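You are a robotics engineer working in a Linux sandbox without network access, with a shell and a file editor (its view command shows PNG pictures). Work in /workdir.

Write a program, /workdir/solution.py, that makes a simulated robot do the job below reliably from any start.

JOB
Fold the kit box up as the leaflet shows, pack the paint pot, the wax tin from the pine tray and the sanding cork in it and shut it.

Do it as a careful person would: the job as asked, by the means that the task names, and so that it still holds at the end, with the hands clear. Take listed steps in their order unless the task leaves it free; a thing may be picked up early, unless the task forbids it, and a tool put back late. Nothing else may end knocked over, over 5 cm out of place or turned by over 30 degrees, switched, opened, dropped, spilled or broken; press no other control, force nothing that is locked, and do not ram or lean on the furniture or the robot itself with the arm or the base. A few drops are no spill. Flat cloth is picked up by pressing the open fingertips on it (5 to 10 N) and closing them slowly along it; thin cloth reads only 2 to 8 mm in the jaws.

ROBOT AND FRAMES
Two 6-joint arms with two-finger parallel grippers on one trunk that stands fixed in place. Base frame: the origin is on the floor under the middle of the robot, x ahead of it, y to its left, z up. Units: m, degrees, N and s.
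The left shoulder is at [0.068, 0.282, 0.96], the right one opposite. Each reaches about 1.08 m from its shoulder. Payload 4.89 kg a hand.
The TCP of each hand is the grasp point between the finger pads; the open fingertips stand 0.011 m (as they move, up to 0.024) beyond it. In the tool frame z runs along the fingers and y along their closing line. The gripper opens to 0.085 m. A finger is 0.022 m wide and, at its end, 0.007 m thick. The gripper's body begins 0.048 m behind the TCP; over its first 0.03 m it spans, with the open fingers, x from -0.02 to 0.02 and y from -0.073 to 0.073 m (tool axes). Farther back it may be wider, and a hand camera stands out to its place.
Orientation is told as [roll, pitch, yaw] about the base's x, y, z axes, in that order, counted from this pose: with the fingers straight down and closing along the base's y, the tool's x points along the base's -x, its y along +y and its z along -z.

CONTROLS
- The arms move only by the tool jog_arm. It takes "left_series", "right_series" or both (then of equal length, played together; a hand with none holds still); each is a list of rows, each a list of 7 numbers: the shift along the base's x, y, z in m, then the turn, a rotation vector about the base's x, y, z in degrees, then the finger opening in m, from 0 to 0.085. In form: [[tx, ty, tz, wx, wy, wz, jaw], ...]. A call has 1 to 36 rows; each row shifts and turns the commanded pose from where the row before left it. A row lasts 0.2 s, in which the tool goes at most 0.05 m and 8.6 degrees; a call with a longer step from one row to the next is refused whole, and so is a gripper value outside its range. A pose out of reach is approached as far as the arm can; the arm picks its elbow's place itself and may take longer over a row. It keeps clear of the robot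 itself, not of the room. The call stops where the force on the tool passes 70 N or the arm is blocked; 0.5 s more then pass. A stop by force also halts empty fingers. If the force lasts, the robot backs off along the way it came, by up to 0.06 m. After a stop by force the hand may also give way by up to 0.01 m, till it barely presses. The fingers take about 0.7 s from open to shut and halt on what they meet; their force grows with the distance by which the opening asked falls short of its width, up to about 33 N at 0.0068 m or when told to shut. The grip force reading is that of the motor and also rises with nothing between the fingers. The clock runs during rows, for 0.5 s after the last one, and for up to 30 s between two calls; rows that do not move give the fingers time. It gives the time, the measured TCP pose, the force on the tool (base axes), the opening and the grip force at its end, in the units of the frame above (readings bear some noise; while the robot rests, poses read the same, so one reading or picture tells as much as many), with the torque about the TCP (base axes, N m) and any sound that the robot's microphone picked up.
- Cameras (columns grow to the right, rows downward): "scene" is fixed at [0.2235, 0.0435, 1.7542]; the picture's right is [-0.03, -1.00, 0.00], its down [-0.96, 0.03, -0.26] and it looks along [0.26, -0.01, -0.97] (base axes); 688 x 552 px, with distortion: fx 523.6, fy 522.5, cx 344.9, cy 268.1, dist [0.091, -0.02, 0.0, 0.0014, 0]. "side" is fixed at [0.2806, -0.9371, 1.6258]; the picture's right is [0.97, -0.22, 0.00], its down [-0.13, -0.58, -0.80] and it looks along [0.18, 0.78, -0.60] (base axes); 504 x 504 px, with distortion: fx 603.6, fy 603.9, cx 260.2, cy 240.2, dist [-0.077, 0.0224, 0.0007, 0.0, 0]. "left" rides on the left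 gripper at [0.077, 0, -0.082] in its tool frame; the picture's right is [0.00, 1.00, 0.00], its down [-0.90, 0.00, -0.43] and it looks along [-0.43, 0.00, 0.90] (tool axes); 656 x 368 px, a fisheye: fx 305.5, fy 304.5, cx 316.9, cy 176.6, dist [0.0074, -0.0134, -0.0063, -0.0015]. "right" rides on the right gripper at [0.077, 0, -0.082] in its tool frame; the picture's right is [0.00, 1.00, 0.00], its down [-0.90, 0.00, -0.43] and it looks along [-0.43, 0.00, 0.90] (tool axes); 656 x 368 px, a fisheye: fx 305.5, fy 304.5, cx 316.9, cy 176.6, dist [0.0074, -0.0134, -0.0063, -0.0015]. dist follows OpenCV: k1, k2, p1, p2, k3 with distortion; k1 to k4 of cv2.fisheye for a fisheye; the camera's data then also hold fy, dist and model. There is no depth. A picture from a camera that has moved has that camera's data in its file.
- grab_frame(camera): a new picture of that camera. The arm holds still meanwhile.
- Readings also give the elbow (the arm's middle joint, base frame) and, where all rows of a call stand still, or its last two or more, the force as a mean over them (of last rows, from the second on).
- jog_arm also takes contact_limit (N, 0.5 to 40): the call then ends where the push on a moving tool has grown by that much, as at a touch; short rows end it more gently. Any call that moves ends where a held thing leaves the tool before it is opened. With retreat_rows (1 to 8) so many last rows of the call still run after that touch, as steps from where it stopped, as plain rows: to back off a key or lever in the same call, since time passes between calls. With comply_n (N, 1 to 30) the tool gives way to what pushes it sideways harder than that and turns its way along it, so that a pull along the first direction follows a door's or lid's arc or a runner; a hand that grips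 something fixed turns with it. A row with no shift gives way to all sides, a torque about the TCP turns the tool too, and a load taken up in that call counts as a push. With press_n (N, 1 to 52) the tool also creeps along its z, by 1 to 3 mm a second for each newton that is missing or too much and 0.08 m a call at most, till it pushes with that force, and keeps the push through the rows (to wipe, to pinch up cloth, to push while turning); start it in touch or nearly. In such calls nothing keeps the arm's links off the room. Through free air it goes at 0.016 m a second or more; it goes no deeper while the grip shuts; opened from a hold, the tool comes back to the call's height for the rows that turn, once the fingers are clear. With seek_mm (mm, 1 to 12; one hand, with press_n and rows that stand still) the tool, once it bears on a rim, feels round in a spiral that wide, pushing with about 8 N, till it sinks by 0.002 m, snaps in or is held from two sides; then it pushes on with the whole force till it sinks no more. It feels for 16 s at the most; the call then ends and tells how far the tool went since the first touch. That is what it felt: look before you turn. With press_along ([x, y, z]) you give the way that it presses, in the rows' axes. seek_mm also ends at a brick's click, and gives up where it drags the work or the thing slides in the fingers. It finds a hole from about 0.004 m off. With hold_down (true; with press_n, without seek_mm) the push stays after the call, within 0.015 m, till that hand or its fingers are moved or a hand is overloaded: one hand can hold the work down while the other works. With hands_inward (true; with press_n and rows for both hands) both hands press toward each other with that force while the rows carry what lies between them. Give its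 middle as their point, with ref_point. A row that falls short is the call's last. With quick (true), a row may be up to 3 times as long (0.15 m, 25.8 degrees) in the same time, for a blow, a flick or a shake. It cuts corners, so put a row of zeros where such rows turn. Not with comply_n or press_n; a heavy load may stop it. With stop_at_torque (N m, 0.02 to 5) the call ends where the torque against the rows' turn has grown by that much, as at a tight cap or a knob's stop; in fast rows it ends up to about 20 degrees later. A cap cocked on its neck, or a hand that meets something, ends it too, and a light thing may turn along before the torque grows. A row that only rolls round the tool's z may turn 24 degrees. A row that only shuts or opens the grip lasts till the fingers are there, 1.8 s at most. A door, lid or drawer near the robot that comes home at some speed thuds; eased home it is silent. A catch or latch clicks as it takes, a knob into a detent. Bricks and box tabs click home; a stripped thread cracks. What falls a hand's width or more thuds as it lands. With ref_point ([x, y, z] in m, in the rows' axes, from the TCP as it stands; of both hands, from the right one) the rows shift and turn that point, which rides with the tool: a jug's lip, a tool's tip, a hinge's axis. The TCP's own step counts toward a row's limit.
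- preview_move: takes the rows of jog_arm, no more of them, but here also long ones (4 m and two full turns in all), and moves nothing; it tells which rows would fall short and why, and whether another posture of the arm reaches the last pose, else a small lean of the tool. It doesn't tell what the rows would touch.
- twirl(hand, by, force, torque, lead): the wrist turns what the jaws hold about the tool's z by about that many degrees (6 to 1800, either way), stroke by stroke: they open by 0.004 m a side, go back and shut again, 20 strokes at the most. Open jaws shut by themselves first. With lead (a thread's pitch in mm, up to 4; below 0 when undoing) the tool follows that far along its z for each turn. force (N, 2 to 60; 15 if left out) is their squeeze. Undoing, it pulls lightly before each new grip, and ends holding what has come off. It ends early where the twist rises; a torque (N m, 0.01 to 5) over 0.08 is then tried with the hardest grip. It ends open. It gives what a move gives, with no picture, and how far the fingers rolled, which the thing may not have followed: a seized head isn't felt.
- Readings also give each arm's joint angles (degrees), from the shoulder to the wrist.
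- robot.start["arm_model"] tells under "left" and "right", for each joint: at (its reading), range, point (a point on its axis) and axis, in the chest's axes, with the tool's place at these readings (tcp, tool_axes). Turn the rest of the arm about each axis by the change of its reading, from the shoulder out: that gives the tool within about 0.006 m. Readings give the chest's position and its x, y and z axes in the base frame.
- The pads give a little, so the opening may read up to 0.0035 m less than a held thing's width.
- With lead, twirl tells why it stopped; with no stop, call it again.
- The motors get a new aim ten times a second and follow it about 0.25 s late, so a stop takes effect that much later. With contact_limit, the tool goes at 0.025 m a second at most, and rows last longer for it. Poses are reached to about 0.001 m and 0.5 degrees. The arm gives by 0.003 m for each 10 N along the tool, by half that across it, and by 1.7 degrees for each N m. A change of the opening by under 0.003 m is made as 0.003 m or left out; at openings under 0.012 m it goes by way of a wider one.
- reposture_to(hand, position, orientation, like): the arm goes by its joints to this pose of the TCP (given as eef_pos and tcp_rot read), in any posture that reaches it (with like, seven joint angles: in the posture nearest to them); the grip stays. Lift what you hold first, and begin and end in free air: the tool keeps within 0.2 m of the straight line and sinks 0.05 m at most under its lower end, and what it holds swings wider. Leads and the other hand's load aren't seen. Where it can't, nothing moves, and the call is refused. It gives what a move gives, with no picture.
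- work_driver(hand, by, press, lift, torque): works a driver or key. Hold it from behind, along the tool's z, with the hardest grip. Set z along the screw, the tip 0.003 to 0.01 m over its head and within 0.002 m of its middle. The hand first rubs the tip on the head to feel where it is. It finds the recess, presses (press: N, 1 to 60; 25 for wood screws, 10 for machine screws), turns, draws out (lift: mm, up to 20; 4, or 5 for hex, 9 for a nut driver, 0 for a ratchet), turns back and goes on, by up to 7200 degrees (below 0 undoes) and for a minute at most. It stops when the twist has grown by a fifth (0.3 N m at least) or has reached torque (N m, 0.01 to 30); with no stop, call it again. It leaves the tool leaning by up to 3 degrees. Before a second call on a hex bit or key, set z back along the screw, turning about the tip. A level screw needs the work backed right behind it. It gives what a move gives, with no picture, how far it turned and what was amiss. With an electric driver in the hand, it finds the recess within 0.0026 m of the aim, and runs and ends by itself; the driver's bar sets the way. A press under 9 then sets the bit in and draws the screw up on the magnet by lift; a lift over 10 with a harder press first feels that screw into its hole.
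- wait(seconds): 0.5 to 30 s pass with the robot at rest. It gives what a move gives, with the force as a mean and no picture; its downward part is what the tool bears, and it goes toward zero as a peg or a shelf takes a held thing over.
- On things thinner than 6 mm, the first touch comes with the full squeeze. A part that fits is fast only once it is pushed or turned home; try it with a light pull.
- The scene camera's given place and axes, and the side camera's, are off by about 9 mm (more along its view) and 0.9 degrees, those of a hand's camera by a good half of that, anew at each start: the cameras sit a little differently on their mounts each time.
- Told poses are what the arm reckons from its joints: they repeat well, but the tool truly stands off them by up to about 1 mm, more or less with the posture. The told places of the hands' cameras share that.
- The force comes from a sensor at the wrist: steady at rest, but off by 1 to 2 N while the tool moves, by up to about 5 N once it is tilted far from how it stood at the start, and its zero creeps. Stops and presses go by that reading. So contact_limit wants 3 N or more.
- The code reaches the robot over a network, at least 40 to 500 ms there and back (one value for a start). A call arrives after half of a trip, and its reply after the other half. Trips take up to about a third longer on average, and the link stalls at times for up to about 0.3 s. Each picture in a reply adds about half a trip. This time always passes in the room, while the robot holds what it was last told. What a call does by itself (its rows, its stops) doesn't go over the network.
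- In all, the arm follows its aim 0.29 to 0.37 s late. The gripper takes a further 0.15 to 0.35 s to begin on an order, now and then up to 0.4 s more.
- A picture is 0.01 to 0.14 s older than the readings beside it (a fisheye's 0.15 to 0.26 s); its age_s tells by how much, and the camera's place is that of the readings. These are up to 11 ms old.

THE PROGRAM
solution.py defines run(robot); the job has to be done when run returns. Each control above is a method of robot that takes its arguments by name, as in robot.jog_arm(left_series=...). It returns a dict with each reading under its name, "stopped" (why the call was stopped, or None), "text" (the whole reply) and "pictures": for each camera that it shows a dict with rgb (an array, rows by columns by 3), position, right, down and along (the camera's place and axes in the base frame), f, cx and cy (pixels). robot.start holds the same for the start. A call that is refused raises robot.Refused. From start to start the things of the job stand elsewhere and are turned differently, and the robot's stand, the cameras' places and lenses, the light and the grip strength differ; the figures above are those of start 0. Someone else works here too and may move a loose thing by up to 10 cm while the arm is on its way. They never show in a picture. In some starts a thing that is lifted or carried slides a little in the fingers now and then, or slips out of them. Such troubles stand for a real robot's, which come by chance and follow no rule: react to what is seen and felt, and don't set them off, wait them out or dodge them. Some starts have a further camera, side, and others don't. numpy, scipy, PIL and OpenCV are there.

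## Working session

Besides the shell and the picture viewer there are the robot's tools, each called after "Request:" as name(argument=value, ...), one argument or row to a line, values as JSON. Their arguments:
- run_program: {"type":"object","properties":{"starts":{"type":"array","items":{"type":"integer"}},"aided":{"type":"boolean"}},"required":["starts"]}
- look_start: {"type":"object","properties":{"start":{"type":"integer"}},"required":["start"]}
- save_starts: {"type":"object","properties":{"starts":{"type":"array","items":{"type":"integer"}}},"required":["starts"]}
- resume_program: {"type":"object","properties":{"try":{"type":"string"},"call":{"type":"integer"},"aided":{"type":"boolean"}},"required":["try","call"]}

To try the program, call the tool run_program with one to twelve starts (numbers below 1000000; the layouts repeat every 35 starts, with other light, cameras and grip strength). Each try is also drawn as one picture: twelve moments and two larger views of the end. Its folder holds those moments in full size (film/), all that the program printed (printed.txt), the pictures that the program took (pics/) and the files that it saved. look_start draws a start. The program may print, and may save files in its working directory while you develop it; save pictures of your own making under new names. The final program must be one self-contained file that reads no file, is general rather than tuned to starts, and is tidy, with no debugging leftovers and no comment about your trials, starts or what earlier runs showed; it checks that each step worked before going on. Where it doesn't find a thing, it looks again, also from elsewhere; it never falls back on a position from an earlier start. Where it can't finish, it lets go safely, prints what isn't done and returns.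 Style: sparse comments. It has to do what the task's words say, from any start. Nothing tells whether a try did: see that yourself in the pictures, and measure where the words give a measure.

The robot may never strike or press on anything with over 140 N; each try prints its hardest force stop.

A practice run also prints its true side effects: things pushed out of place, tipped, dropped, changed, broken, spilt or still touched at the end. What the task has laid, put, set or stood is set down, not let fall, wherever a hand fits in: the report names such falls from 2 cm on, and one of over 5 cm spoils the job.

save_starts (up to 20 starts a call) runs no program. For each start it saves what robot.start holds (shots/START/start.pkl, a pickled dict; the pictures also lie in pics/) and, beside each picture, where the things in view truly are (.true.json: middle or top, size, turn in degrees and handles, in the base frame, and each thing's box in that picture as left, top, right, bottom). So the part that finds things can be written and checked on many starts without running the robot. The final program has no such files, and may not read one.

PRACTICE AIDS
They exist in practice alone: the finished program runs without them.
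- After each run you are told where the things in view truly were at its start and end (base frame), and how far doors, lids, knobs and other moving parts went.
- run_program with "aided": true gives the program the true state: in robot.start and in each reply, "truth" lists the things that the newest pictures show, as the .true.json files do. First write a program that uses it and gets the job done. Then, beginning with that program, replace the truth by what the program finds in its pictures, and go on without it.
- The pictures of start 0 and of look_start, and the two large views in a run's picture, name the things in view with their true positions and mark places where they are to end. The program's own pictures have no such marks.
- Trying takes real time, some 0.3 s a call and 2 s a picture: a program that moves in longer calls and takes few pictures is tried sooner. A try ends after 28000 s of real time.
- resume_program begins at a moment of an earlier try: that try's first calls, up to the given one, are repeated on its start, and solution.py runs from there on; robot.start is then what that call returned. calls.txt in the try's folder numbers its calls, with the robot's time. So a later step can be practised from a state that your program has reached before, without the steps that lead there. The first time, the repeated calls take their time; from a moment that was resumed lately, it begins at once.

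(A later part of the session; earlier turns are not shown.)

```bash
cd /workdir && ls && cat p1.py
```

```text
a.png
b.png
base.py
dev.py
e.py
lib.py
m0.png
m1.png
m2.png
mk.sh
mont.py
p1.py
p2.py
p3.py
p4.py
pics
runs
s.py
shots
solution.py
st.py
start0
tru.py
"""Folds the kit box, packs it and shuts it.

Lengths are in mm and angles in degrees. The box frame lies on the table under the middle of the
box's floor: u points to the lid, v to the left, z up.
"""
import re

import cv2
import numpy as np
from scipy.optimize import least_squares
from scipy.spatial.transform import Rotation

X, Y, Z = np.eye(3)
DOWN = np.diag([-1.0, 1.0, -1.0])
CARD = 1.6
TABLE = 740.0
NEAREST_X, FARTHEST_Y = 165, 585


class Trouble(Exception):
    pass


def V(*values):
    return np.array(values, float)


def sin(angle):
    return np.sin(np.radians(angle))


def cos(angle):
    return np.cos(np.radians(angle))


def wrap(angle, period=360):
    return (angle + period / 2) % period - period / 2


def heading(vector):
    return np.degrees(np.arctan2(vector[1], vector[0]))


def unit(vectors):
    return vectors / np.maximum(np.linalg.norm(vectors, axis=-1, keepdims=True), 1e-9)


def span(first, last, step):
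    return np.linspace(first, last, int(np.ceil(abs(last - first) / step)) + 1)


def turn(rotvec):
    return cv2.Rodrigues(np.radians(np.array(rotvec, float)))[0]


def flat_turn(angle):
    return turn(Z * angle)[:2, :2]


# ---------------------------------------------------------------- the box's cutting pattern

class Panel:
    """A convex piece of the blank. 'cut' lists its free edges, 'folds' the creases that show once bent."""

    def __init__(self, parent, hinge, out, outline, cut, folds=()):
        self.parent, self.hinge = parent, V(*hinge, CARD / 2)
        self.axis = np.cross(V(*out, 0), Z)
        self.outline = np.array(outline, float)
        along = unit(np.roll(self.outline, -1, 0) - self.outline)
        normals = np.c_[along[:, 1], -along[:, 0]]
        self.normals = normals * np.sign((self.outline[0] - self.outline.mean(0)) @ normals[0])
        self.offsets = (self.normals * self.outline).sum(1)
        points, outward, self.creases = [], [], []
        for i, crease in [(i, None) for i in cut] + list(folds):
            a, b = self.outline[i], self.outline[(i + 1) % len(outline)]
            count = max(1, int(np.linalg.norm(b - a) / 4))
            for share in (np.arange(count) + 0.5) / count:
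                points.append([*(a + (b - a) * share + self.normals[i] * (CARD / 2 if crease else 0)), CARD / 2])
                outward.append([*self.normals[i], 0])
                self.creases.append(crease)
        self.points, self.outward = np.reshape(points, (-1, 3)), np.reshape(outward, (-1, 3))


def cutting_pattern():
    def strip(parent, u0, u1, v0, v1, cut=(1, 3), folds=()):
        return Panel(parent, (u0, 0), (np.sign(u1), 0), [(u0, -v0), (u0, v0), (u1, v1), (u1, -v1)], cut, folds)

    panels = {
        'floor': strip(None, -69.5, 69.5, 83.5, 83.5, ()),
        'front wall': strip('floor', -69.5, -122.5, 83.5, 83.5),
        'wall top': strip('front wall', -122.5, -127.3, 81, 81, (), [(0, 'wall top'), (2, 'inner wall')]),
        'inner wall': strip('wall top', -127.3, -180.3, 81, 78.5, (1, 2, 3)),
        'back wall': strip('floor', 69.5, 122.6, 83.5, 83.5),
        'lid': strip('back wall', 122.6, 254.7, 80, 80, (), enumerate(['lid', ('wing', 1), 'flap', ('wing', -1)])),
        'flap': strip('lid', 254.7, 300, 75, 64, (1, 2, 3)),
    }
    wing = [(249, 80), (126.5, 80), (129.5, 91), (138, 103), (155, 115), (179, 126), (232, 126)]
    ear = [(67.3, 85.5), (67.3, 135.5), (106, 135.5), (126.5, 125), (126.5, 85.5)]
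    for s in (1, -1):
        panels['side', s] = Panel('floor', (0, s * 83.5), (0, s),
                                  [(-67.3, s * 83.5), (67.3, s * 83.5), (67.3, s * 136.5), (-67.3, s * 136.5)], (2,))
        panels['wing', s] = Panel('lid', (0, s * 80), (0, s), [(u, s * v) for u, v in wing], range(1, 7))
        for e in (1, -1):
            panels['ear', s, e] = Panel(('side', s), (e * 67.3, 0), (e, 0), [(e * u, s * v) for u, v in ear], (1, 2, 3))
    return panels


PANELS = cutting_pattern()


def family(name):
    return [name] + [n for child, panel in PANELS.items() if panel.parent == name for n in family(child)]


class Box:
    """Where the box stands and how far each crease is bent."""

    def __init__(self, origin, yaw, bends=()):
        self.origin, self.yaw = np.array(origin, float), float(yaw)
        self.bends = {**dict.fromkeys(PANELS, 0.0), **dict(bends)}

    @property
    def axes(self):
        return turn(Z * self.yaw)

    def but(self, bends=(), shift=(0, 0, 0), yaw=0):
        return Box(self.origin + shift, self.yaw + yaw, {**self.bends, **dict(bends)})

    def local(self, point):
        return (point - self.origin) @ self.axes

    def placed(self):
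        poses = {None: (self.axes, self.origin)}
        for name, panel in PANELS.items():
            R, t = poses[panel.parent]
            bend = turn(panel.axis * self.bends[name])
            poses[name] = R @ bend, t + R @ (panel.hinge - bend @ panel.hinge)
        return poses

    def rim(self, names=PANELS):
        """Points along the cut edges, their outward directions and their panels' normals."""
        poses = self.placed()
        parts = [(PANELS[n].points @ poses[n][0].T + poses[n][1], PANELS[n].outward @ poses[n][0].T,
                  np.tile(poses[n][0][:, 2], (len(PANELS[n].points), 1))) for n in names]
        return [np.vstack(column) for column in zip(*parts)]

    def kinds(self, names=PANELS):
        """For the points of rim(): which lie on cut edges, and which show at all."""
        creases = [crease for name in names for crease in PANELS[name].creases]
        return np.array([not c for c in creases]), np.array([not c or self.bends[c] > 60 for c in creases])

    def hides(self, points, eye):
        hidden = np.zeros(len(points), bool)
        poses = self.placed()
        for name, panel in PANELS.items():
            R, t = poses[name]
            a, b = (points - t) @ R - Z * CARD / 2, (eye - t) @ R - Z * CARD / 2
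            crosses = (a[:, 2] * b[2] < 0) & (np.abs(a[:, 2]) > 1.2)
            hit = a[:, :2] + (b - a)[:, :2] * (a[:, 2] / np.where(crosses, a[:, 2] - b[2], 1))[:, None]
            hidden |= crosses & (hit @ panel.normals.T < panel.offsets + 1.5).all(1)
        return hidden


# ---------------------------------------------------------------- pictures

def sample(image, pixels, fill=0):
    flat = np.ascontiguousarray(pixels, np.float32).reshape(-1, 2)
    grid = np.zeros((len(flat) // 1024 + 1, 1024, 2), np.float32)
    grid.reshape(-1, 2)[:len(flat)] = flat
    values = cv2.remap(image, grid, None, cv2.INTER_LINEAR, borderValue=fill)
    return values.reshape(-1, *image.shape[2:])[:len(flat)].reshape(pixels.shape[:-1] + image.shape[2:])


def disc(radius):
    return cv2.getStructuringElement(cv2.MORPH_ELLIPSE, (2 * radius + 1,) * 2)


class View:
    """One picture; 'mount' corrects the camera's told place (shift and turn in its own axes)."""

    def __init__(self, camera, picture, mount=np.zeros(6)):
        self.camera, self.lens, self.mount = camera, picture, mount
        self.rgb = np.ascontiguousarray(picture['rgb'], np.uint8)
        self.told = 1000 * V(*picture['position']), np.array([picture[k] for k in ('right', 'down', 'along')], float).T
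        self.fisheye = picture.get('model') == 'fisheye'
        smooth = cv2.GaussianBlur(self.rgb.astype(np.float32), (0, 0), 0.6)
        self.grey = np.log(smooth.mean(2) + 20)
        self.blue = np.log(smooth[..., 2] + 20)
        bright = smooth.max(2)
        dark = (bright < 0.36 * np.median(bright[bright > 12])).astype(np.uint8)
        blocked = cv2.dilate(cv2.morphologyEx(dark, cv2.MORPH_OPEN, disc(4)), disc(6 if self.fisheye else 2))
        blocked[:4] = blocked[-4:] = blocked[:, :4] = blocked[:, -4:] = 1
        self.clear = 1 - blocked.astype(np.float32)

    def pose(self):
        eye, axes = self.told
        return eye + axes @ self.mount[:3], axes @ turn(self.mount[3:])

    def project(self, points):
        eye, axes = self.pose()
        x, y, z = np.moveaxis((points - eye) @ axes, -1, 0)
        lens = self.lens
        k = list(lens.get('dist', ())) + [0] * 5
        if self.fisheye:
            r = np.maximum(np.hypot(x, y), 1e-9)
            t = np.minimum(np.arctan2(r, z), 1.45)
            scale = t * (1 + t**2 * (k[0] + t**2 * (k[1] + t**2 * (k[2] + t**2 * k[3])))) / r
            a, b = x * scale, y * scale
        else:
            x, y = x / np.maximum(z, 1), y / np.maximum(z, 1)
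            r2 = np.minimum(x * x + y * y, 1.2)
            scale = 1 + r2 * (k[0] + r2 * (k[1] + r2 * k[4]))
            a = x * scale + 2 * k[2] * x * y + k[3] * (r2 + 2 * x * x)
            b = y * scale + k[2] * (r2 + 2 * y * y) + 2 * k[3] * x * y
        return np.stack([lens['cx'] + lens['f'] * a, lens['cy'] + lens.get('fy', lens['f']) * b], -1)

    def cover(self, corners):
        """Marks the convex body with these corners as blocking the view."""
        cv2.fillConvexPoly(self.clear, cv2.convexHull(self.project(corners).round().astype(np.int32)), 0)

    def from_above(self, xs, ys, z):
        """The picture laid on a level plane: colours and visibility, indexed [x, y]."""
        pixels = self.project(np.stack(np.broadcast_arrays(xs[:, None], ys[None, :], z), -1))
        return sample(self.rgb, pixels).astype(np.float32), sample(self.clear, pixels) > 0.5


class Edges:
    """The box's cut edges as one view should show them.

    Card that lies flat is a bright step against the table; the cut face of a raised panel is a
    dark line, and a bare outline where it faces away.
    """

    def __init__(self, view, box, names=PANELS):
        self.view, self.names = view, names
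        points, outward, normals = box.rim(names)
        eye = view.pose()[0]
        sight = unit(eye - points)
        cut, shows = box.kinds(names)
        self.flat = cut & (normals[:, 2] > 0.995) & (points[:, 2] < box.origin[2] + 4)
        self.face = cut & ~self.flat & ((sight * outward).sum(1) > 0.3)
        side = np.sign((sight * normals).sum(1)) * ~self.face
        self.lift = side[:, None] * CARD / 2
        self.pixels = self.project(box)
        along = view.project(points + np.cross(normals, outward)) - view.project(points)
        across = unit(np.c_[along[:, 1], -along[:, 0]])
        spread = ((view.project(points + outward) - view.project(points)) * across).sum(1)
        self.across = across * np.where(spread < 0, -1, 1)[:, None]
        thick = ((view.project(points + normals * CARD) - view.project(points)) * across).sum(1)
        self.half = np.where(self.face, np.abs(thick) / 2 + 1.6, 1.4)
        self.scale = np.linalg.norm(eye - points, axis=1) / view.lens['f']
        self.seen = (shows & (sample(view.clear, self.pixels) > 0.9) & ~box.hides(points, eye)
                     & (np.linalg.norm(along, axis=1) * self.scale > 0.3) & (points[:, 2] > box.origin[2] - 3))

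    def project(self, box):
        points, _, normals = box.rim(self.names)
        return self.view.project(points + normals * self.lift)

    def strength(self, offsets):
        """How well the picture shows each edge point, at these pixel offsets across the edge."""
        at = self.pixels[:, None] + self.across[:, None] * offsets[None, :, None]
        gap = (self.across * self.half[:, None])[:, None]
        step = sample(self.view.grey, at - gap) - sample(self.view.grey, at + gap)
        line = np.minimum(sample(self.view.blue, at - gap), sample(self.view.blue, at + gap)) - sample(self.view.blue, at)
        value = np.where(self.flat[:, None], step, np.where(self.face[:, None], line, 0.6 * np.abs(step)))
        return value * (sample(self.view.clear, at) > 0.9) * self.seen[:, None]

    def votes(self, slack=1.0):
        """Per visible point: 1 where the edge is there, down to 0 where it is not."""
        return np.clip(self.strength(V(-slack, 0, slack)).max(1) / 0.14 - 0.2, 0, 1)[self.seen]

    def match(self, reach):
        """The pixel of the best edge within reach (mm) of each point, and how far to trust it."""
        limit = np.clip(reach / self.scale, 1.5, 30)
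        offsets = np.arange(-np.ceil(limit.max()) - 1, np.ceil(limit.max()) + 1.1, 0.5)
        value = self.strength(offsets)
        inner = value[:, 1:-1]
        peaks = (inner >= value[:, :-2]) & (inner > value[:, 2:]) & (np.abs(offsets[1:-1]) <= limit[:, None])
        nearness = np.exp(-0.5 * (offsets[1:-1] / limit[:, None])**2)
        merit = np.where(peaks, np.minimum(inner, 0.2 + 0.2 * inner) * nearness, 0)
        best, rows = merit.argmax(1), np.arange(len(value))
        a, b, c = (value[rows, best + k] for k in range(3))
        offset = offsets[best + 1] + 0.25 * (a - c) / np.minimum(a - 2 * b + c, -1e-6)
        trust = np.clip(merit.max(1) / 0.12 - 0.3, 0, 1) * np.where(self.flat | self.face, 1, 0.5)
        return self.pixels + self.across * offset[:, None], trust


def agreement(views, box, names=PANELS, slack=1.0):
    """The share of the visible edges that the pictures confirm, and how many points were visible."""
    votes = np.concatenate([Edges(view, box, names).votes(slack) for view in views])
    return votes.sum() / max(len(votes), 1), len(votes)


def fit(views, box, reaches, bends=(), cameras=(), names=PANELS, still=False):
    """Adjusts the box's place, the named bends and the named cameras' mounts to the edges seen."""
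    first = {camera: next(view.mount for view in views if view.camera == camera) for camera in cameras}
    give = np.r_[[0.01 if still else 15] * 2, 0.01 if still else 4, [15] * len(bends), [5, 5, 5, 0.6, 0.6, 0.6] * len(cameras)]

    def applied(x):
        for view in views:
            if view.camera in first:
                i = 3 + len(bends) + 6 * cameras.index(view.camera)
                view.mount = first[view.camera] + x[i:i + 6]
        return box.but({name: box.bends[name] + d for name, d in zip(bends, x[3:])}, V(x[0], x[1], 0), x[2])

    x = np.zeros(len(give))
    for reach in reaches:
        edges = [Edges(view, applied(x), names) for view in views]
        found = [e.match(reach) for e in edges]
        soft = max(0.5, reach / 4)

        def misfit(x):
            now = applied(x)
            gaps = [((e.project(now) - goal) * e.across).sum(1) * e.scale * trust for e, (goal, trust) in zip(edges, found)]
            return np.concatenate(gaps + [x / give])

        x = least_squares(misfit, x, loss='cauchy', f_scale=soft, x_scale=give, max_nfev=12).x
    return applied(x)


def scan_bend(views, box, name, angles, also=lambda angle: {}):
    """The angle of one crease that the pictures support best, and the share of its edges confirmed."""
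    results = []
    for angle in angles:
        trial = box.but({name: angle, **also(angle)})
        share, count = agreement(views, trial, family(name))
        results.append((share * count / (count + 12), angle, share))
    return max(results)[1:]


def search(view, box, xs, ys, yaws, slack):
    """Tries the box at every given place; returns the best few, by how many edges run the right way there."""
    dx, dy = (cv2.Sobel(view.grey, cv2.CV_32F, *order, scale=1 / 8) for order in ((1, 0), (0, 1)))
    size, way = np.hypot(dx, dy), np.degrees(np.arctan2(dy, dx))
    points, outward, normals = box.but(shift=-box.origin * (1, 1, 0), yaw=-box.yaw).rim()
    keep = np.flatnonzero(box.kinds()[1] & ~box.hides(box.rim()[0], view.pose()[0]))[::4]
    points, along = points[keep], np.cross(normals, outward)[keep]
    radius = int(np.ceil(slack * view.lens['f'] / np.linalg.norm(view.pose()[0] - box.origin)))
    maps = np.array([cv2.GaussianBlur(cv2.dilate(np.clip(size / 0.03 - 0.5, 0, 1) * view.clear * (np.abs(wrap(way - 15 * i, 180)) < 14),
                                                 disc(radius)), (0, 0), radius / 2) for i in range(12)])
    maps = np.where(view.clear > 0, maps, 0.3)
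    places = np.stack(np.broadcast_arrays(xs[:, None], ys[None, :], 0.0), -1).reshape(-1, 1, 3)
    best = []
    for yaw in yaws:
        R = turn(Z * yaw)
        middle = box.origin * (1, 1, 0) + points @ R.T
        run = view.project(middle + along @ R.T) - view.project(middle)
        bins = np.round((heading(run.T) + 90) / 15).astype(int) % 12
        at = np.clip(view.project(places + points @ R.T).round().astype(int), 0, V(*view.grey.shape[::-1]).astype(int) - 1)
        scores = maps[bins, at[..., 1], at[..., 0]].mean(1)
        best.append((scores.max(), yaw, places[scores.argmax(), 0]))
    best.sort(key=lambda entry: -entry[0])
    return [Box(place + Z * box.origin[2], yaw, box.bends) for _, yaw, place in best[:6]]


def find_box(view, box, xs, ys, yaws, slack):
    fits = [fit([view], trial, (1.4 * slack, 0.7 * slack, 0.4 * slack)) for trial in search(view, box, xs, ys, yaws, slack)[:4]]
    return max(fits, key=lambda trial: agreement([view], trial, slack=1.5)[0])


# ---------------------------------------------------------------- the table and the tray

def chroma(rgb):
    logs = np.log(rgb + 10)
    return np.stack([logs[..., 0] - logs[..., 2], logs[..., 1] - (logs[..., 0] + logs[..., 2]) / 2], -1)


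def find_front_edge(view, table):
    """The x of the table's front edge: the last long line across the picture before the things."""
    xs, ys = span(140, 350, 1), span(-120, 540, 4)
    rgb, seen = view.from_above(xs, ys, table)
    logs = cv2.blur(np.log(rgb + 20), (5, 1))
    step = np.abs(logs[4:] - logs[:-4]).max(2)
    usable = seen[4:] | seen[:-4]
    lines = (np.clip(step / 0.05 - 0.4, 0, 1) * usable).sum(1) / np.maximum(usable.sum(1), 40)
    strong = np.flatnonzero(lines > 0.62)
    if not len(strong):
        return None
    near = np.arange(max(strong[-1] - 6, 0), strong[-1] + 1)
    return xs[2 + near[np.median(step[near], axis=1).argmax()]]


def find_far_things(view, box, front):
    """For each y, the x from which the table is no longer bare."""
    xs, ys = span(front + 480, front + 640, 2), span(-200, 560, 5)
    rgb, seen = view.from_above(xs, ys, box.origin[2])
    logs = cv2.blur(np.log(rgb + 20), (3, 2))
    change = np.abs(logs[4:] - logs[:-4]).max(2) > 0.13
    places = box.local(np.stack(np.broadcast_arrays(xs[2:-2, None], ys[None, :], 0), -1))[..., :2]
    blank = np.min([outside(panel.outline, places) for panel in PANELS.values()], 0) < 14
    taken = (change | ~seen[2:-2]) & ~blank
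    taken[-1] = True
    first = np.pad(xs[2 + taken.argmax(0)], 3, 'edge')
    return ys, np.median(np.lib.stride_tricks.sliding_window_view(first, 7), axis=1)


def find_tray(view, table):
    """The tray's four corners."""
    xs, ys = span(180, 720, 2), span(-340, 300, 2)
    rgb, seen = view.from_above(xs, ys, table + 10)
    tint = chroma(rgb)[..., 0]
    wood = ((tint - np.median(tint[seen]) > 0.3) & seen).astype(np.uint8)
    wood = cv2.morphologyEx(cv2.morphologyEx(wood, cv2.MORPH_OPEN, disc(1)), cv2.MORPH_CLOSE, disc(4))
    outlines = cv2.findContours(wood, cv2.RETR_EXTERNAL, cv2.CHAIN_APPROX_SIMPLE)[0]
    rects = [cv2.minAreaRect(outline) for outline in outlines]
    rects = [rect for rect in rects if 80 < 2 * min(rect[1]) < 130 and 200 < 2 * max(rect[1]) < 280]
    if not rects:
        return None
    return V(xs[0], ys[0]) + 2 * cv2.boxPoints(max(rects, key=lambda rect: rect[1][0] * rect[1][1]))[:, ::-1]


def outside(polygon, points):
    """Roughly how far points lie outside a convex polygon (below zero within it)."""
    along = unit(np.roll(polygon, -1, 0) - polygon)
    normals = np.c_[along[:, 1], -along[:, 0]]
    normals *= np.sign((polygon[0] - polygon.mean(0)) @ normals[0])
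    return (points @ normals.T - (normals * polygon).sum(1)).max(-1)


class Table:
    """The free part of the table, and ways for the box across it."""

    def __init__(self, front, far, tray):
        self.front, self.far, self.tray = front, far, tray

    def crowding(self, outline, places, yaw):
        points = places[:, None] + outline @ flat_turn(yaw).T
        x, y = points[..., 0], points[..., 1]
        gaps = np.stack([outside(self.tray, points) - 12, np.interp(y, *self.far) - x - 8, x - NEAREST_X, FARTHEST_Y - y])
        return (np.minimum(gaps.min(2), 0)**2).sum(0)

    def spot(self, outline, wish, yaw, around=150):
        """The clear place nearest to the one wished for."""
        steps = span(-around, around, 5)
        places = V(*wish) + np.stack(np.meshgrid(steps, steps), -1).reshape(-1, 2)
        cost = self.crowding(outline, places, yaw) + 0.3 * np.linalg.norm(places - wish, axis=1)
        return places[cost.argmin()]

    def way(self, outline, box, goal, yaw):
        """Places and turns that first draw the box clear and then bring it round to the goal."""
        middle = V((outline[:, 0].min() + outline[:, 0].max()) / 2, 0)
        place, end = box.origin[:2] + flat_turn(box.yaw) @ middle, goal + flat_turn(yaw) @ middle
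        yaws = box.yaw + span(0, wrap(yaw - box.yaw), 5)
        way = []
        for i, angle in enumerate(yaws):
            place = self.spot(outline - middle, place + (end - place) * min(i, 1) / (len(yaws) - i), angle, 40 if i else 90)
            way.append((place - flat_turn(angle) @ middle, angle))
        return way + [(goal, yaws[-1])]
```

```bash
cd /workdir && cat p2.py
```

```text
# ---------------------------------------------------------------- the arms

HANDS = ('left', 'right')
HAND_AT = {1: 'left', -1: 'right'}
TIP_X, TIP_Y = 11, 7


def tool(toward=0, lean=0, yaw=0):
    """Fingers down, turned by yaw, then with the hand leaning toward that heading."""
    return turn(V(-sin(toward), cos(toward), 0) * lean) @ turn(Z * yaw) @ DOWN


def finger_reach(jaw):
    """How far the fingertips stand beyond the TCP."""
    return np.sqrt(57.15**2 - (jaw / 2 - 5.5)**2) - 32.9


def between(a, b):
    return Rotation.from_matrix(b @ a.T).as_rotvec(degrees=True)


class Arms:
    """Moves the hands along waypoints (fingertips' middle, orientation, opening) given in a frame."""

    def __init__(self, robot):
        self.robot, self.reading = robot, dict(robot.start)
        self.frame = Box((0, 0, TABLE), 0)
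        self.jaw = {hand: min(85, self.opening(hand)) for hand in HANDS}
        self.aim = {hand: self.pose(hand) for hand in HANDS}
        self.clicks = 0

    def call(self, control, **arguments):
        try:
            reply = getattr(self.robot, control)(**arguments)
        except self.robot.Refused as refusal:
            raise Trouble(f'{control} was refused: {refusal}')
        self.reading.update(reply)
        self.clicks += sum(line.count('click') for line in reply['text'].split('\n') if line.startswith('heard'))
        return reply

    def wait(self, seconds):
        self.call('wait', seconds=seconds)

    def opening(self, hand):
        return 1000 * self.reading[hand + '_opening']

    def pose(self, hand):
        R = Rotation.from_euler('xyz', self.reading[hand + '_tcp_rot'], degrees=True).as_matrix() @ DOWN
        return 1000 * V(*self.reading[hand + '_eef_pos']), R

    def force(self, hand):
        return V(*self.reading[hand + '_contact_force']) @ self.frame.axes

    def tip(self, hand, aimed=False):
        tcp, R = self.aim[hand] if aimed else self.pose(hand)
        return self.frame.local(tcp + R[:, 2] * finger_reach(self.jaw[hand]))

    def here(self, hand, shift=(0, 0, 0), jaw=None):
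        return self.tip(hand) + shift, self.frame.axes.T @ self.aim[hand][1], self.jaw[hand] if jaw is None else jaw

    def resync(self, hand):
        tcp, R = self.pose(hand)
        give = (V(*self.reading[hand + '_contact_force']) @ R) * (0.15, 0.15, 0.3)
        self.aim[hand] = tcp - R @ give, R

    def subdivide(self, goals, step):
        now = {hand: (self.aim[hand][0] + self.aim[hand][1][:, 2] * finger_reach(self.jaw[hand]), self.aim[hand][1], self.jaw[hand])
               for hand in goals[0]}
        fine = []
        for goal in goals:
            moves = {hand: (goal[hand][0] - tip, between(R, goal[hand][1]), goal[hand][2] - jaw) for hand, (tip, R, jaw) in now.items()}
            count = max(int(np.ceil(max(np.linalg.norm(shift) / step, np.linalg.norm(spin) / 8, 1) - 1e-6))
                        for shift, spin, _ in moves.values())
            for share in np.arange(1, count + 1) / count:
                fine.append({hand: (now[hand][0] + shift * share, turn(spin * share) @ now[hand][1], now[hand][2] + widen * share)
                             for hand, (shift, spin, widen) in moves.items()})
            now = goal
        return fine

    def rows(self, hand, goals):
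        rows = []
        for goal in goals:
            tip, R, jaw = goal[hand]
            tcp = tip - R[:, 2] * finger_reach(jaw)
            row = np.r_[(tcp - self.aim[hand][0]) / 1000, between(self.aim[hand][1], R), np.clip(jaw / 1000, 0, 0.085)]
            rows.append(row.tolist())
            self.aim[hand], self.jaw[hand] = (tcp, R), jaw
        return rows

    def go(self, ways, step=34, **options):
        """Plays the waypoints of one or both hands. True if a contact_limit ended the move."""
        axes, origin = self.frame.axes, self.frame.origin
        todo = []
        for i in range(max(map(len, ways.values()))):
            points = {hand: way[min(i, len(way) - 1)] for hand, way in ways.items()}
            todo.append({hand: (origin + axes @ tip, axes @ R, jaw) for hand, (tip, R, jaw) in points.items()})
        for hand in ways:
            if np.linalg.norm(self.force(hand)) < 2.5 and np.linalg.norm(self.pose(hand)[0] - self.aim[hand][0]) > 1.5:
                self.aim[hand] = self.pose(hand)
        while todo:
            fine = self.subdivide(todo, step)
            stop = self.call('jog_arm', **{hand + '_series': self.rows(hand, fine[:36]) for hand in ways}, **options)['stopped']
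            todo = fine[36:]
            if stop:
                row = re.search(r'row (\d+)', stop)
                done = min(int(row.group(1)), len(fine)) if row else min(36, len(fine))
                todo = fine[done:]
            for hand in ways:
                lag = np.linalg.norm(self.pose(hand)[0] - self.aim[hand][0])
                if stop or 'press_n' in options or lag > 8 + np.linalg.norm(self.force(hand)) / 2:
                    self.resync(hand)
                    if stop:
                        self.jaw[hand] = fine[done - 1][hand][2]
                    elif 'press_n' not in options:
                        raise Trouble(f'the {hand} hand fell short by {lag:.0f} mm')
            if stop and 'left the tool' not in stop:
                if 'contact_limit' in options and 'changed by' in stop:
                    return True
                raise Trouble(stop)
        return False

    def move(self, hand, way, step=34, **options):
        return self.go({hand: way}, step, **options)

    def press(self, hand, way, newtons):
        self.move(hand, way, press_n=newtons, press_along=[0, 0, -1], hold_down=True)

    def rise(self, hand, height, jaw=None):
        self.move(hand, [self.here(hand, Z * max(0, height - self.tip(hand)[2]), jaw)])

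    def hand_outline(self, hand):
        """Corners of the two fingers, in the base frame."""
        tcp, R = self.pose(hand)
        jaw = self.opening(hand)
        corners = [(x, y, finger_reach(jaw) + z) for x in (-14, 14) for y, z in ((-2, 2), (10, 2), (-2, -50), (17, -50))]
        return [tcp + ((V(*corners) + Y * jaw / 2) * (1, side, 1)) @ R.T for side in (1, -1)]
```

```bash
cd /workdir && cat p3.py
```

```text
# ---------------------------------------------------------------- shapes that the fingers follow

def ray(angle):
    return V(cos(angle), 0, sin(angle))


def on_inner_wall(wall, roll, r):
    """A point on the inner wall's outer face, with the front wall raised and the rest rolled over."""
    mirror = V(-1, 1, 1)
    return (V(69.5, 0, 0.8) + 53 * ray(wall) + 4.8 * ray(wall + roll / 2) + r * ray(wall + roll) + 0.8 * ray(wall + roll - 90)) * mirror


def on_lid(wall, slope, r, out=0.8):
    """A point r from the lid's crease and 'out' from its middle plane; slope counts from the table."""
    return V(69.5, 0, 0.8) + 53.1 * ray(wall) + r * ray(slope) + out * ray(slope - 90)


def sweep(hinge, out, length, first, last):
    """Where an upright fingertip goes to fold a panel from one angle to another."""
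    tips = []
    for angle in span(first, last, 7):
        along = out * cos(angle) + Z * sin(angle)
        if angle <= 90:
            tips.append(hinge + length * along - 12 * Z + 1.2 * out)
        else:
            tips.append(hinge + 0.8 * Z + (length - 13) * along + 0.8 * (out * sin(angle) - Z * cos(angle)))
    return [tip + TIP_X * out for tip in tips]


def behind_lid(wall, slope, r, lean, jaw):
    """The open hand, with its upper finger against the outside of the lid."""
    heights = np.arange(0, 110, 0.5)
    widths = np.interp(heights, [0, 5.9, 6, 38, 55, 70], [7, 7, 12.5, 14, 33, 38])
    across = ray(180 - lean)
    back = np.r_[[V(0, 0, 0)], widths[:, None] * across + heights[:, None] * ray(90 - lean)]
    back = back[back @ ray(slope) + r <= 132]
    finger = on_lid(wall, slope, r) - ray(slope - 90) * (back @ ray(slope - 90)).min()
    return finger - across * jaw / 2, tool(0, lean, 90), jaw


def astride_lid(slope, jaw, rear=(71.3, 0, 40)):
    """The open hand, one finger on the lid and the other behind the back wall."""
    lean = 180 - slope + np.degrees(np.arcsin((on_lid(89, slope, 0) - rear) @ ray(slope - 90) / jaw))
    return rear + ray(180 - lean) * jaw / 2, tool(0, lean, 90), jaw


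def footprint(box, *more):
    """What of the box, and of the given points, needs room low over the table."""
    upright = Box((0, 0, 0), 0, box.bends)
    points = upright.rim()[0][upright.kinds()[0]][::3]
    return np.vstack([points[points[:, 2] < 30, :2], PANELS['floor'].outline, *more])


# ---------------------------------------------------------------- the job

class Job:
    def __init__(self, robot):
        self.arms = Arms(robot)
        self.mounts = {camera: np.zeros(6) for camera in ('scene', 'side', 'left', 'right')}
        self.box = Box((480, 190, TABLE), 0)
        self.table = None

    @property
    def box(self):
        return self.arms.frame

    @box.setter
    def box(self, box):
        self.arms.frame = box

    def in_base(self, x, y, height, yaw=0, jaw=85):
        return self.box.local(V(x, y, self.box.origin[2] + height)), tool(yaw=yaw - self.box.yaw), jaw

    def park(self):
        places = {'left': (430, 390), 'right': (450, -420)}
        ways = {}
        for hand in HANDS:
            lift = Z * max(0, 230 - self.arms.tip(hand)[2])
            ways[hand] = [self.arms.here(hand, lift), self.in_base(*places[hand], 320)]
        self.arms.go(ways)

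    def stand_by(self, hand, yaw=0, jaw=0):
        x, y = self.box.origin[:2]
        self.arms.rise(hand, 130)
        self.arms.move(hand, [self.in_base(x + 30, min(y + 230, 410) if hand == 'left' else y - 280, 170, yaw, jaw)])

    # ------------------------------------------------------------ looking

    def view(self, camera):
        if camera in HANDS:
            self.arms.wait(0.5)
        view = View(camera, self.arms.call('grab_frame', camera=camera)['pictures'][camera], self.mounts[camera])
        for hand in HANDS:
            for finger in self.arms.hand_outline(hand):
                view.cover(finger)
        return view

    def find_near(self, view, around, twist, slack):
        x, y = self.box.origin[:2]
        steps = span(-around, around, 1.2 * slack)
        return find_box(view, self.box, x + steps, y + steps, self.box.yaw + span(-twist, twist, 0.4 * slack), slack)

    def look(self, hand, scans=()):
        """Measures the box's place and bends anew; 'scans' gives the angles to try for creases just worked."""
        view, scans = self.view(hand), dict(scans)
        unsure = [name for scanned in scans for name in family(scanned)]
        sure = [name for name in PANELS if name not in unsure]
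        bent = [name for name in PANELS if abs(self.box.bends[name]) > 10 or name in scans]
        box = fit([view], self.box, (10, 4), [name for name in bent if name in sure], names=sure)
        for name, angles in scans.items():
            box = box.but({name: scan_bend([view], box, name, angles)[0]})
        box = fit([view], box, (3, 2), bent)
        share, count = agreement([view], box)
        if share < 0.45 or count < 15:
            raise Trouble('the box is not where it was')
        self.box = box

    def overlook(self, hand, u=60):
        """Finds the box from high above, also if it has been moved."""
        middle = self.box.origin + self.box.axes @ V(u, 0, 0)
        self.arms.rise(hand, 150)
        self.arms.move(hand, [self.in_base(max(middle[0] - 30, 370), min(middle[1], 390), 210)])
        view = self.view(hand)
        self.box = fit([view], self.find_near(view, 130, 24, 6), (3, 2))
        if agreement([view], self.box)[0] < 0.5:
            raise Trouble('the box was not found')
        return view

    def calibrate(self, hand):
        """Learns how a hand's camera sits on its mount, from views of the flat blank."""
        views = [self.overlook(hand)]
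        x, y, _ = self.box.origin + self.box.axes @ V(40, 0, 0)
        x, y = max(x, 400), np.clip(y, 100, 330)
        for yaw, height in ((-80, 130), (0, 50), (80, 130)):
            self.arms.move(hand, [self.in_base(x, y, height, yaw)])
            views.append(self.view(hand))
        self.box = fit(views, self.box, (14, 7, 3, 1.5), cameras=(hand,))
        if min(agreement([view], self.box)[0] for view in views) < 0.6:
            raise Trouble(f"the {hand} camera's views of the blank do not agree")
        self.mounts[hand] = views[0].mount

    def feel_table(self):
        x, y, _ = self.box.origin
        tip, R, _ = self.in_base(x, min(y, 390), 20)
        self.arms.move('left', [(tip + 60 * Z, R, 0), (tip, R, 0)])
        if not self.arms.move('left', [(tip - 40 * Z, R, 0)], 2, contact_limit=5):
            raise Trouble('the table was not felt')
        self.box = self.box.but(shift=Z * (self.arms.tip('left')[2] - CARD))

    def survey(self):
        self.park()
        for camera in ('scene', 'side', 'left'):
            if camera == 'left':
                self.arms.move('left', [self.in_base(450, 200, 330)])
            elif camera not in self.arms.robot.start['pictures']:
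                continue
            view = self.view(camera)
            self.box = find_box(view, self.box, span(280, 700, 12), span(-50, 470, 12), np.arange(0, 360, 5), 10)
            if agreement([view], self.box, slack=1.5)[0] > 0.62:
                break
        self.overlook('left')
        self.feel_table()
        self.calibrate('left')
        self.park()
        view = self.view('scene')
        seen = self.find_near(view, 50, 4, 8)
        view.mount = view.mount + np.r_[(self.box.origin - seen.origin) @ view.told[1], 0, 0, 0]
        fit([view], self.box, (10, 5, 3), cameras=('scene',), still=True)
        self.mounts['scene'] = view.mount
        front, tray = find_front_edge(view, self.box.origin[2]), find_tray(view, self.box.origin[2])
        if front is None or tray is None:
            raise Trouble("the tray or the table's edge was not found")
        self.table = Table(front, find_far_things(view, self.box, front), tray)

    # ------------------------------------------------------------ placing and holding the box

    def place(self, wish, yaw, room, carry):
        """Brings the box to the clear place nearest to the wish; 'room' is what the fingers will need."""
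        goal = self.table.spot(footprint(self.box, *room), wish, yaw)
        for _ in range(5):
            if np.linalg.norm(self.box.origin[:2] - goal) < 8 and abs(wrap(self.box.yaw - yaw)) < 3:
                return
            self.stand_by('right')
            way = self.table.way(footprint(self.box), self.box, goal, yaw)
            carry([Box((*place, self.box.origin[2]), angle, self.box.bends) for place, angle in way])
            self.overlook('left', 0 if self.box.bends['front wall'] > 60 else 60)
        raise Trouble('the box did not go to its place')

    def along(self, stations, tip, R, jaw):
        return [(self.box.local(box.origin + box.axes @ tip), turn(Z * (box.yaw - self.box.yaw)) @ R, jaw) for box in stations]

    def drag(self, stations):
        """Slides the flat card under the open fingertips, by the panel that is least likely to slip."""
        grips = [(V(0, 0, 0), 0, 108), (V(277, 0, 0), 0, 73)]
        for s in (1, -1):
            grips.append((V(188, s * 96, 0), 90, 60))
            if self.box.bends['side', s] < 10:
                grips.append((V(0, s * 110, 0), 90, 72))
        turns = np.radians(np.abs(np.diff([box.yaw for box in [self.box] + stations])))

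        def cost(grip):
            tip, _, spread = grip
            path = np.array([box.origin + box.axes @ tip for box in [self.box] + stations])
            travel = np.linalg.norm(np.diff(path, axis=0), axis=1) + 0.01
            strain = np.hypot(travel, turns * spread**2 / 46) / np.hypot(travel, turns * spread)
            x, y = path[:, 0], path[:, 1]
            room = np.min([x - max(300, self.table.front + 60), np.interp(y, *self.table.far) - 70 - x,
                           420 - y, np.hypot(x - 60, y - 420) - 310])
            return 100 * (np.maximum(strain - 1.05, 0) * turns).sum() + 3 * max(0, -room) + 0.002 * np.linalg.norm(tip)

        arms, (tip, yaw, _) = self.arms, min(grips, key=cost)
        halfway = (self.box.yaw + stations[-1].yaw) / 2
        R = tool(yaw=wrap(halfway + yaw, 180) - halfway)
        arms.rise('left', 110)
        arms.move('left', [(tip + 110 * Z, R, 85), (tip + 7 * Z, R, 85)])
        if not arms.move('left', [(tip - 5 * Z, R, 85)], 2, contact_limit=4):
            raise Trouble('the card was not felt')
        tip = tip + Z * (arms.tip('left')[2] - 9)
        arms.move('left', [(tip, R, 85)] * 2 + self.along(stations, tip, R, 85), 12)
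        self.box = stations[-1]
        arms.rise('left', 110)

    def draw_out(self):
        """Where the tray stands on the blank, holds the tray by its far rim and draws the blank out."""
        tray, outline = self.table.tray, footprint(self.box)
        if outside(tray, self.box.origin[:2] + outline @ flat_turn(self.box.yaw).T).min() > 3:
            return
        goal = self.table.spot(outline, self.box.origin[:2], self.box.yaw)
        rims = (tray + np.roll(tray, 1, 0)) / 2
        outward = unit(rims - tray.mean(0))
        far = (outward @ (goal - self.box.origin[:2])).argmin()
        tip, R, _ = self.in_base(*(rims[far] + outward[far]), 0, (heading(outward[far]) + 200) % 360 - 20)
        self.hold('right', *tip[:2], R, 15, height=12)
        self.drag([Box((*goal, self.box.origin[2]), self.box.yaw)])
        self.stand_by('right')
        self.overlook('left')

    def tow(self, stations):
        arms, tip, R = self.arms, V(-67.1, 0, 32), tool(yaw=90)
        arms.rise('left', 130)
        arms.move('left', [(tip + 90 * Z, R, 22), (tip, R, 22), (tip, R, 0)])
        if not 3 < arms.opening('left') < 10:
            raise Trouble('the front wall is not in the fingers')
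        arms.move('left', [(tip, R, 0)] + self.along(stations, tip, R, 0), 14)
        self.box = stations[-1]
        arms.move('left', [(tip, R, 22)] * 3 + [(tip + 90 * Z, R, 22)])

    def hold(self, hand, u, v, R, newtons=38, height=CARD):
        """Pins the card with a closed fingertip, without pushing it sideways."""
        arms = self.arms
        arms.rise(hand, 100)
        arms.move(hand, [(V(u, v, 100), R, 0), (V(u, v, height + 6), R, 0)])
        idle, shift = arms.force(hand), V(0, 0, 0)
        for rows in (5, 3, 3, 3):
            arms.press(hand, [(arms.tip(hand, True) + shift, R, 0)] * rows, newtons)
            push = arms.force(hand) - idle
            shift = push * (1, 1, 0) / 4
            if np.hypot(*push[:2]) < 3 and push[2] > newtons - 8:
                break
        if push[2] < newtons / 2 or arms.tip(hand)[2] > height + 8:
            raise Trouble('the card is not held down')

    # ------------------------------------------------------------ folding

    def pry(self, hand, hinge, out, length, R, top=72):
        """Lifts a flat panel by pressing on its cut edge and carrying the edge up along its arc."""
        arms, start = self.arms, hinge + out * (length + TIP_X + 5)
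        arms.rise(hand, 90)
        arms.move(hand, [(start + 90 * Z, R, 0), (start + 5 * Z, R, 0)])
        idle = arms.force(hand)
        if not arms.move(hand, [(start - 6 * Z, R, 0)], 2, contact_limit=4):
            raise Trouble('no table beside the card')
        start[2] = arms.tip(hand)[2] - 0.7
        aim = start - out * 7
        arms.move(hand, [(start, R, 0), (aim, R, 0)], 3)
        for _ in range(5):
            push = (arms.force(hand) - idle) @ out
            if push > 12:
                break
            aim = aim - out * min(3, (14 - push) / 3.3)
            arms.move(hand, [(aim, R, 0)], 1.5)
        felt = arms.tip(hand)
        radius = length - max((felt - aim) @ out, 3.5)
        hinge = hinge + out * ((felt - hinge) @ out - TIP_X - length)
        arc = [hinge + out * TIP_X + (out * cos(a) + Z * sin(a)) * radius + Z * felt[2] for a in span(0, top, 6)[1:]]
        away = [arc[-1] + 8 * Z + 6 * out, hinge + out * (length + 17) + Z * (length + 6), hinge + out * (length + 17) + Z * 90]
        arms.move(hand, [(tip, R, 0) for tip in arc])
        arms.move(hand, [(tip, R, 0) for tip in away])

    def crease(self, hand, name, hinge, out, length, R, least, top, dwell):
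        """Bends a panel past its place until, let go, it rests at 'least' or more."""
        arms, lookout = self.arms, (hinge + out * 45 + 95 * Z, R, 0)
        arms.rise(hand, 95)
        arms.move(hand, [lookout])
        self.look(hand, {name: span(0, 110, 2)})
        for _ in range(6):
            bend = self.box.bends[name]
            if bend >= least:
                return
            if bend < 22:
                self.pry(hand, hinge, out, length, R)
            else:
                tips = sweep(hinge, out, length, max(bend - 16, 18), top)
                first = tips[0] + 4 * out
                arms.move(hand, [(tip, R, 0) for tip in [first * (1, 1, 0) + 80 * Z, first] + tips])
                arms.wait(dwell)
                back = sweep(hinge, out, length, top, 92) + [hinge + out * 45 + Z * (length - 9)]
                arms.move(hand, [(tip, R, 0) for tip in back] + [lookout])
            self.look(hand, {name: span(0, 110, 2)})
            if bend >= 22:
                top += np.clip(least + 2 - self.box.bends[name], 0, 6)
        raise Trouble(f'the {name} does not stay bent')

    def hold_floor_for(self, s):
        worker, holder = HAND_AT[s], HAND_AT[-s]
        for hand in HANDS:
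            self.arms.rise(hand, 110)
        self.arms.move(worker, [(V(0, s * 150, 115), tool(yaw=-90 * s), 0)])
        self.hold(holder, 0, -s * 25, tool(-90 * s, 18, 90 * s))

    def lay_out(self):
        self.draw_out()
        self.place((max(460, self.table.front + 225), 165), 0, [(-10, -175), (10, -175)], self.drag)
        self.stand_by('left')
        self.calibrate('right')

    def raise_sides(self):
        for s in (1, -1):
            if self.box.bends['side', s] < 80:
                self.hold_floor_for(s)
                self.crease(HAND_AT[s], ('side', s), V(0, s * 83.5, 0), s * Y, 53, tool(yaw=-90 * s), 80, 145, 6.5)

    def fold_ear(self, s, e, top):
        """Turns an ear in with one finger while the other backs the side, then pinches its crease."""
        arms, hand, height = self.arms, HAND_AT[s], 32
        splay = 1 / np.tan(np.radians(self.box.bends['side', s] + 2))
        hinge = V(e * 67.3, s * (83.5 + (height + 8) * splay), height)

        def on_ear(angle, across, slack=0):
            normal = V(e * sin(angle), s * cos(angle), 0)
            thickness = TIP_X * abs(normal @ np.cross(across, Z)) + TIP_Y / 2 * abs(normal @ across)
            return hinge + 36 * V(e * cos(angle), -s * sin(angle), 0) + normal * (thickness + 1 + slack)

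        def wrench(angle, slack=0):
            across = e * X
            for _ in range(4):
                thickness = TIP_X * abs(across[0]) + TIP_Y / 2 * abs(across[1])
                outer, inner = on_ear(angle, across, slack), V(e * 26, s * (82.5 + height * splay - slack - thickness), height)
                across = unit(outer - inner)
            return (outer + inner) / 2, tool(yaw=wrap(heading(across * e) - 90 * s)), min(85, np.linalg.norm(outer - inner) - TIP_Y)

        def lifted(waypoint):
            return waypoint[0] + 60 * Z, *waypoint[1:]

        if self.box.bends['ear', s, e] < 35:
            arms.move(hand, [lifted(wrench(-8, 6))])
            arms.move(hand, [wrench(-8, 6)] + [wrench(angle) for angle in span(0, 100, 8)], 15)
            arms.move(hand, [wrench(angle, 3) for angle in (80, 60, 40)] + [wrench(25, 6), lifted(wrench(25, 6))])
        way = [(on_ear(angle, Y) + s * 46 * Y, tool(), 85) for angle in span(20, 115, 12)]
        arms.move(hand, [lifted(way[0])] + way)
        gap = 47 * np.tan(np.radians(180 - top)) + 2
        arms.move(hand, [(V(e * 31.3, hinge[1] + s * (1.5 - gap / 2), height), tool(), gap)] * 16, 3)
        arms.move(hand, way[-1:], 4)
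        arms.move(hand, way[-2:2:-1] + [lifted(way[3])])

    def turn_ears_in(self):
        for s in (-1, 1):
            hand, lookout = HAND_AT[s], (V(0, s * 95, 130), tool(yaw=-60 * s), 85)
            ears = {('ear', s, e): span(-10, 130, 3) for e in (-1, 1)}
            if min(self.box.bends[name] for name in ears) > 80:
                continue
            self.hold_floor_for(s)
            for top in (154, 160, 165, None):
                self.arms.move(hand, [lookout])
                self.look(hand, ears)
                short = [e for e in (-1, 1) if self.box.bends['ear', s, e] <= 80]
                if short and not top:
                    raise Trouble('an ear does not stay in')
                if not short:
                    break
                for e in short:
                    self.fold_ear(s, e, top)
```

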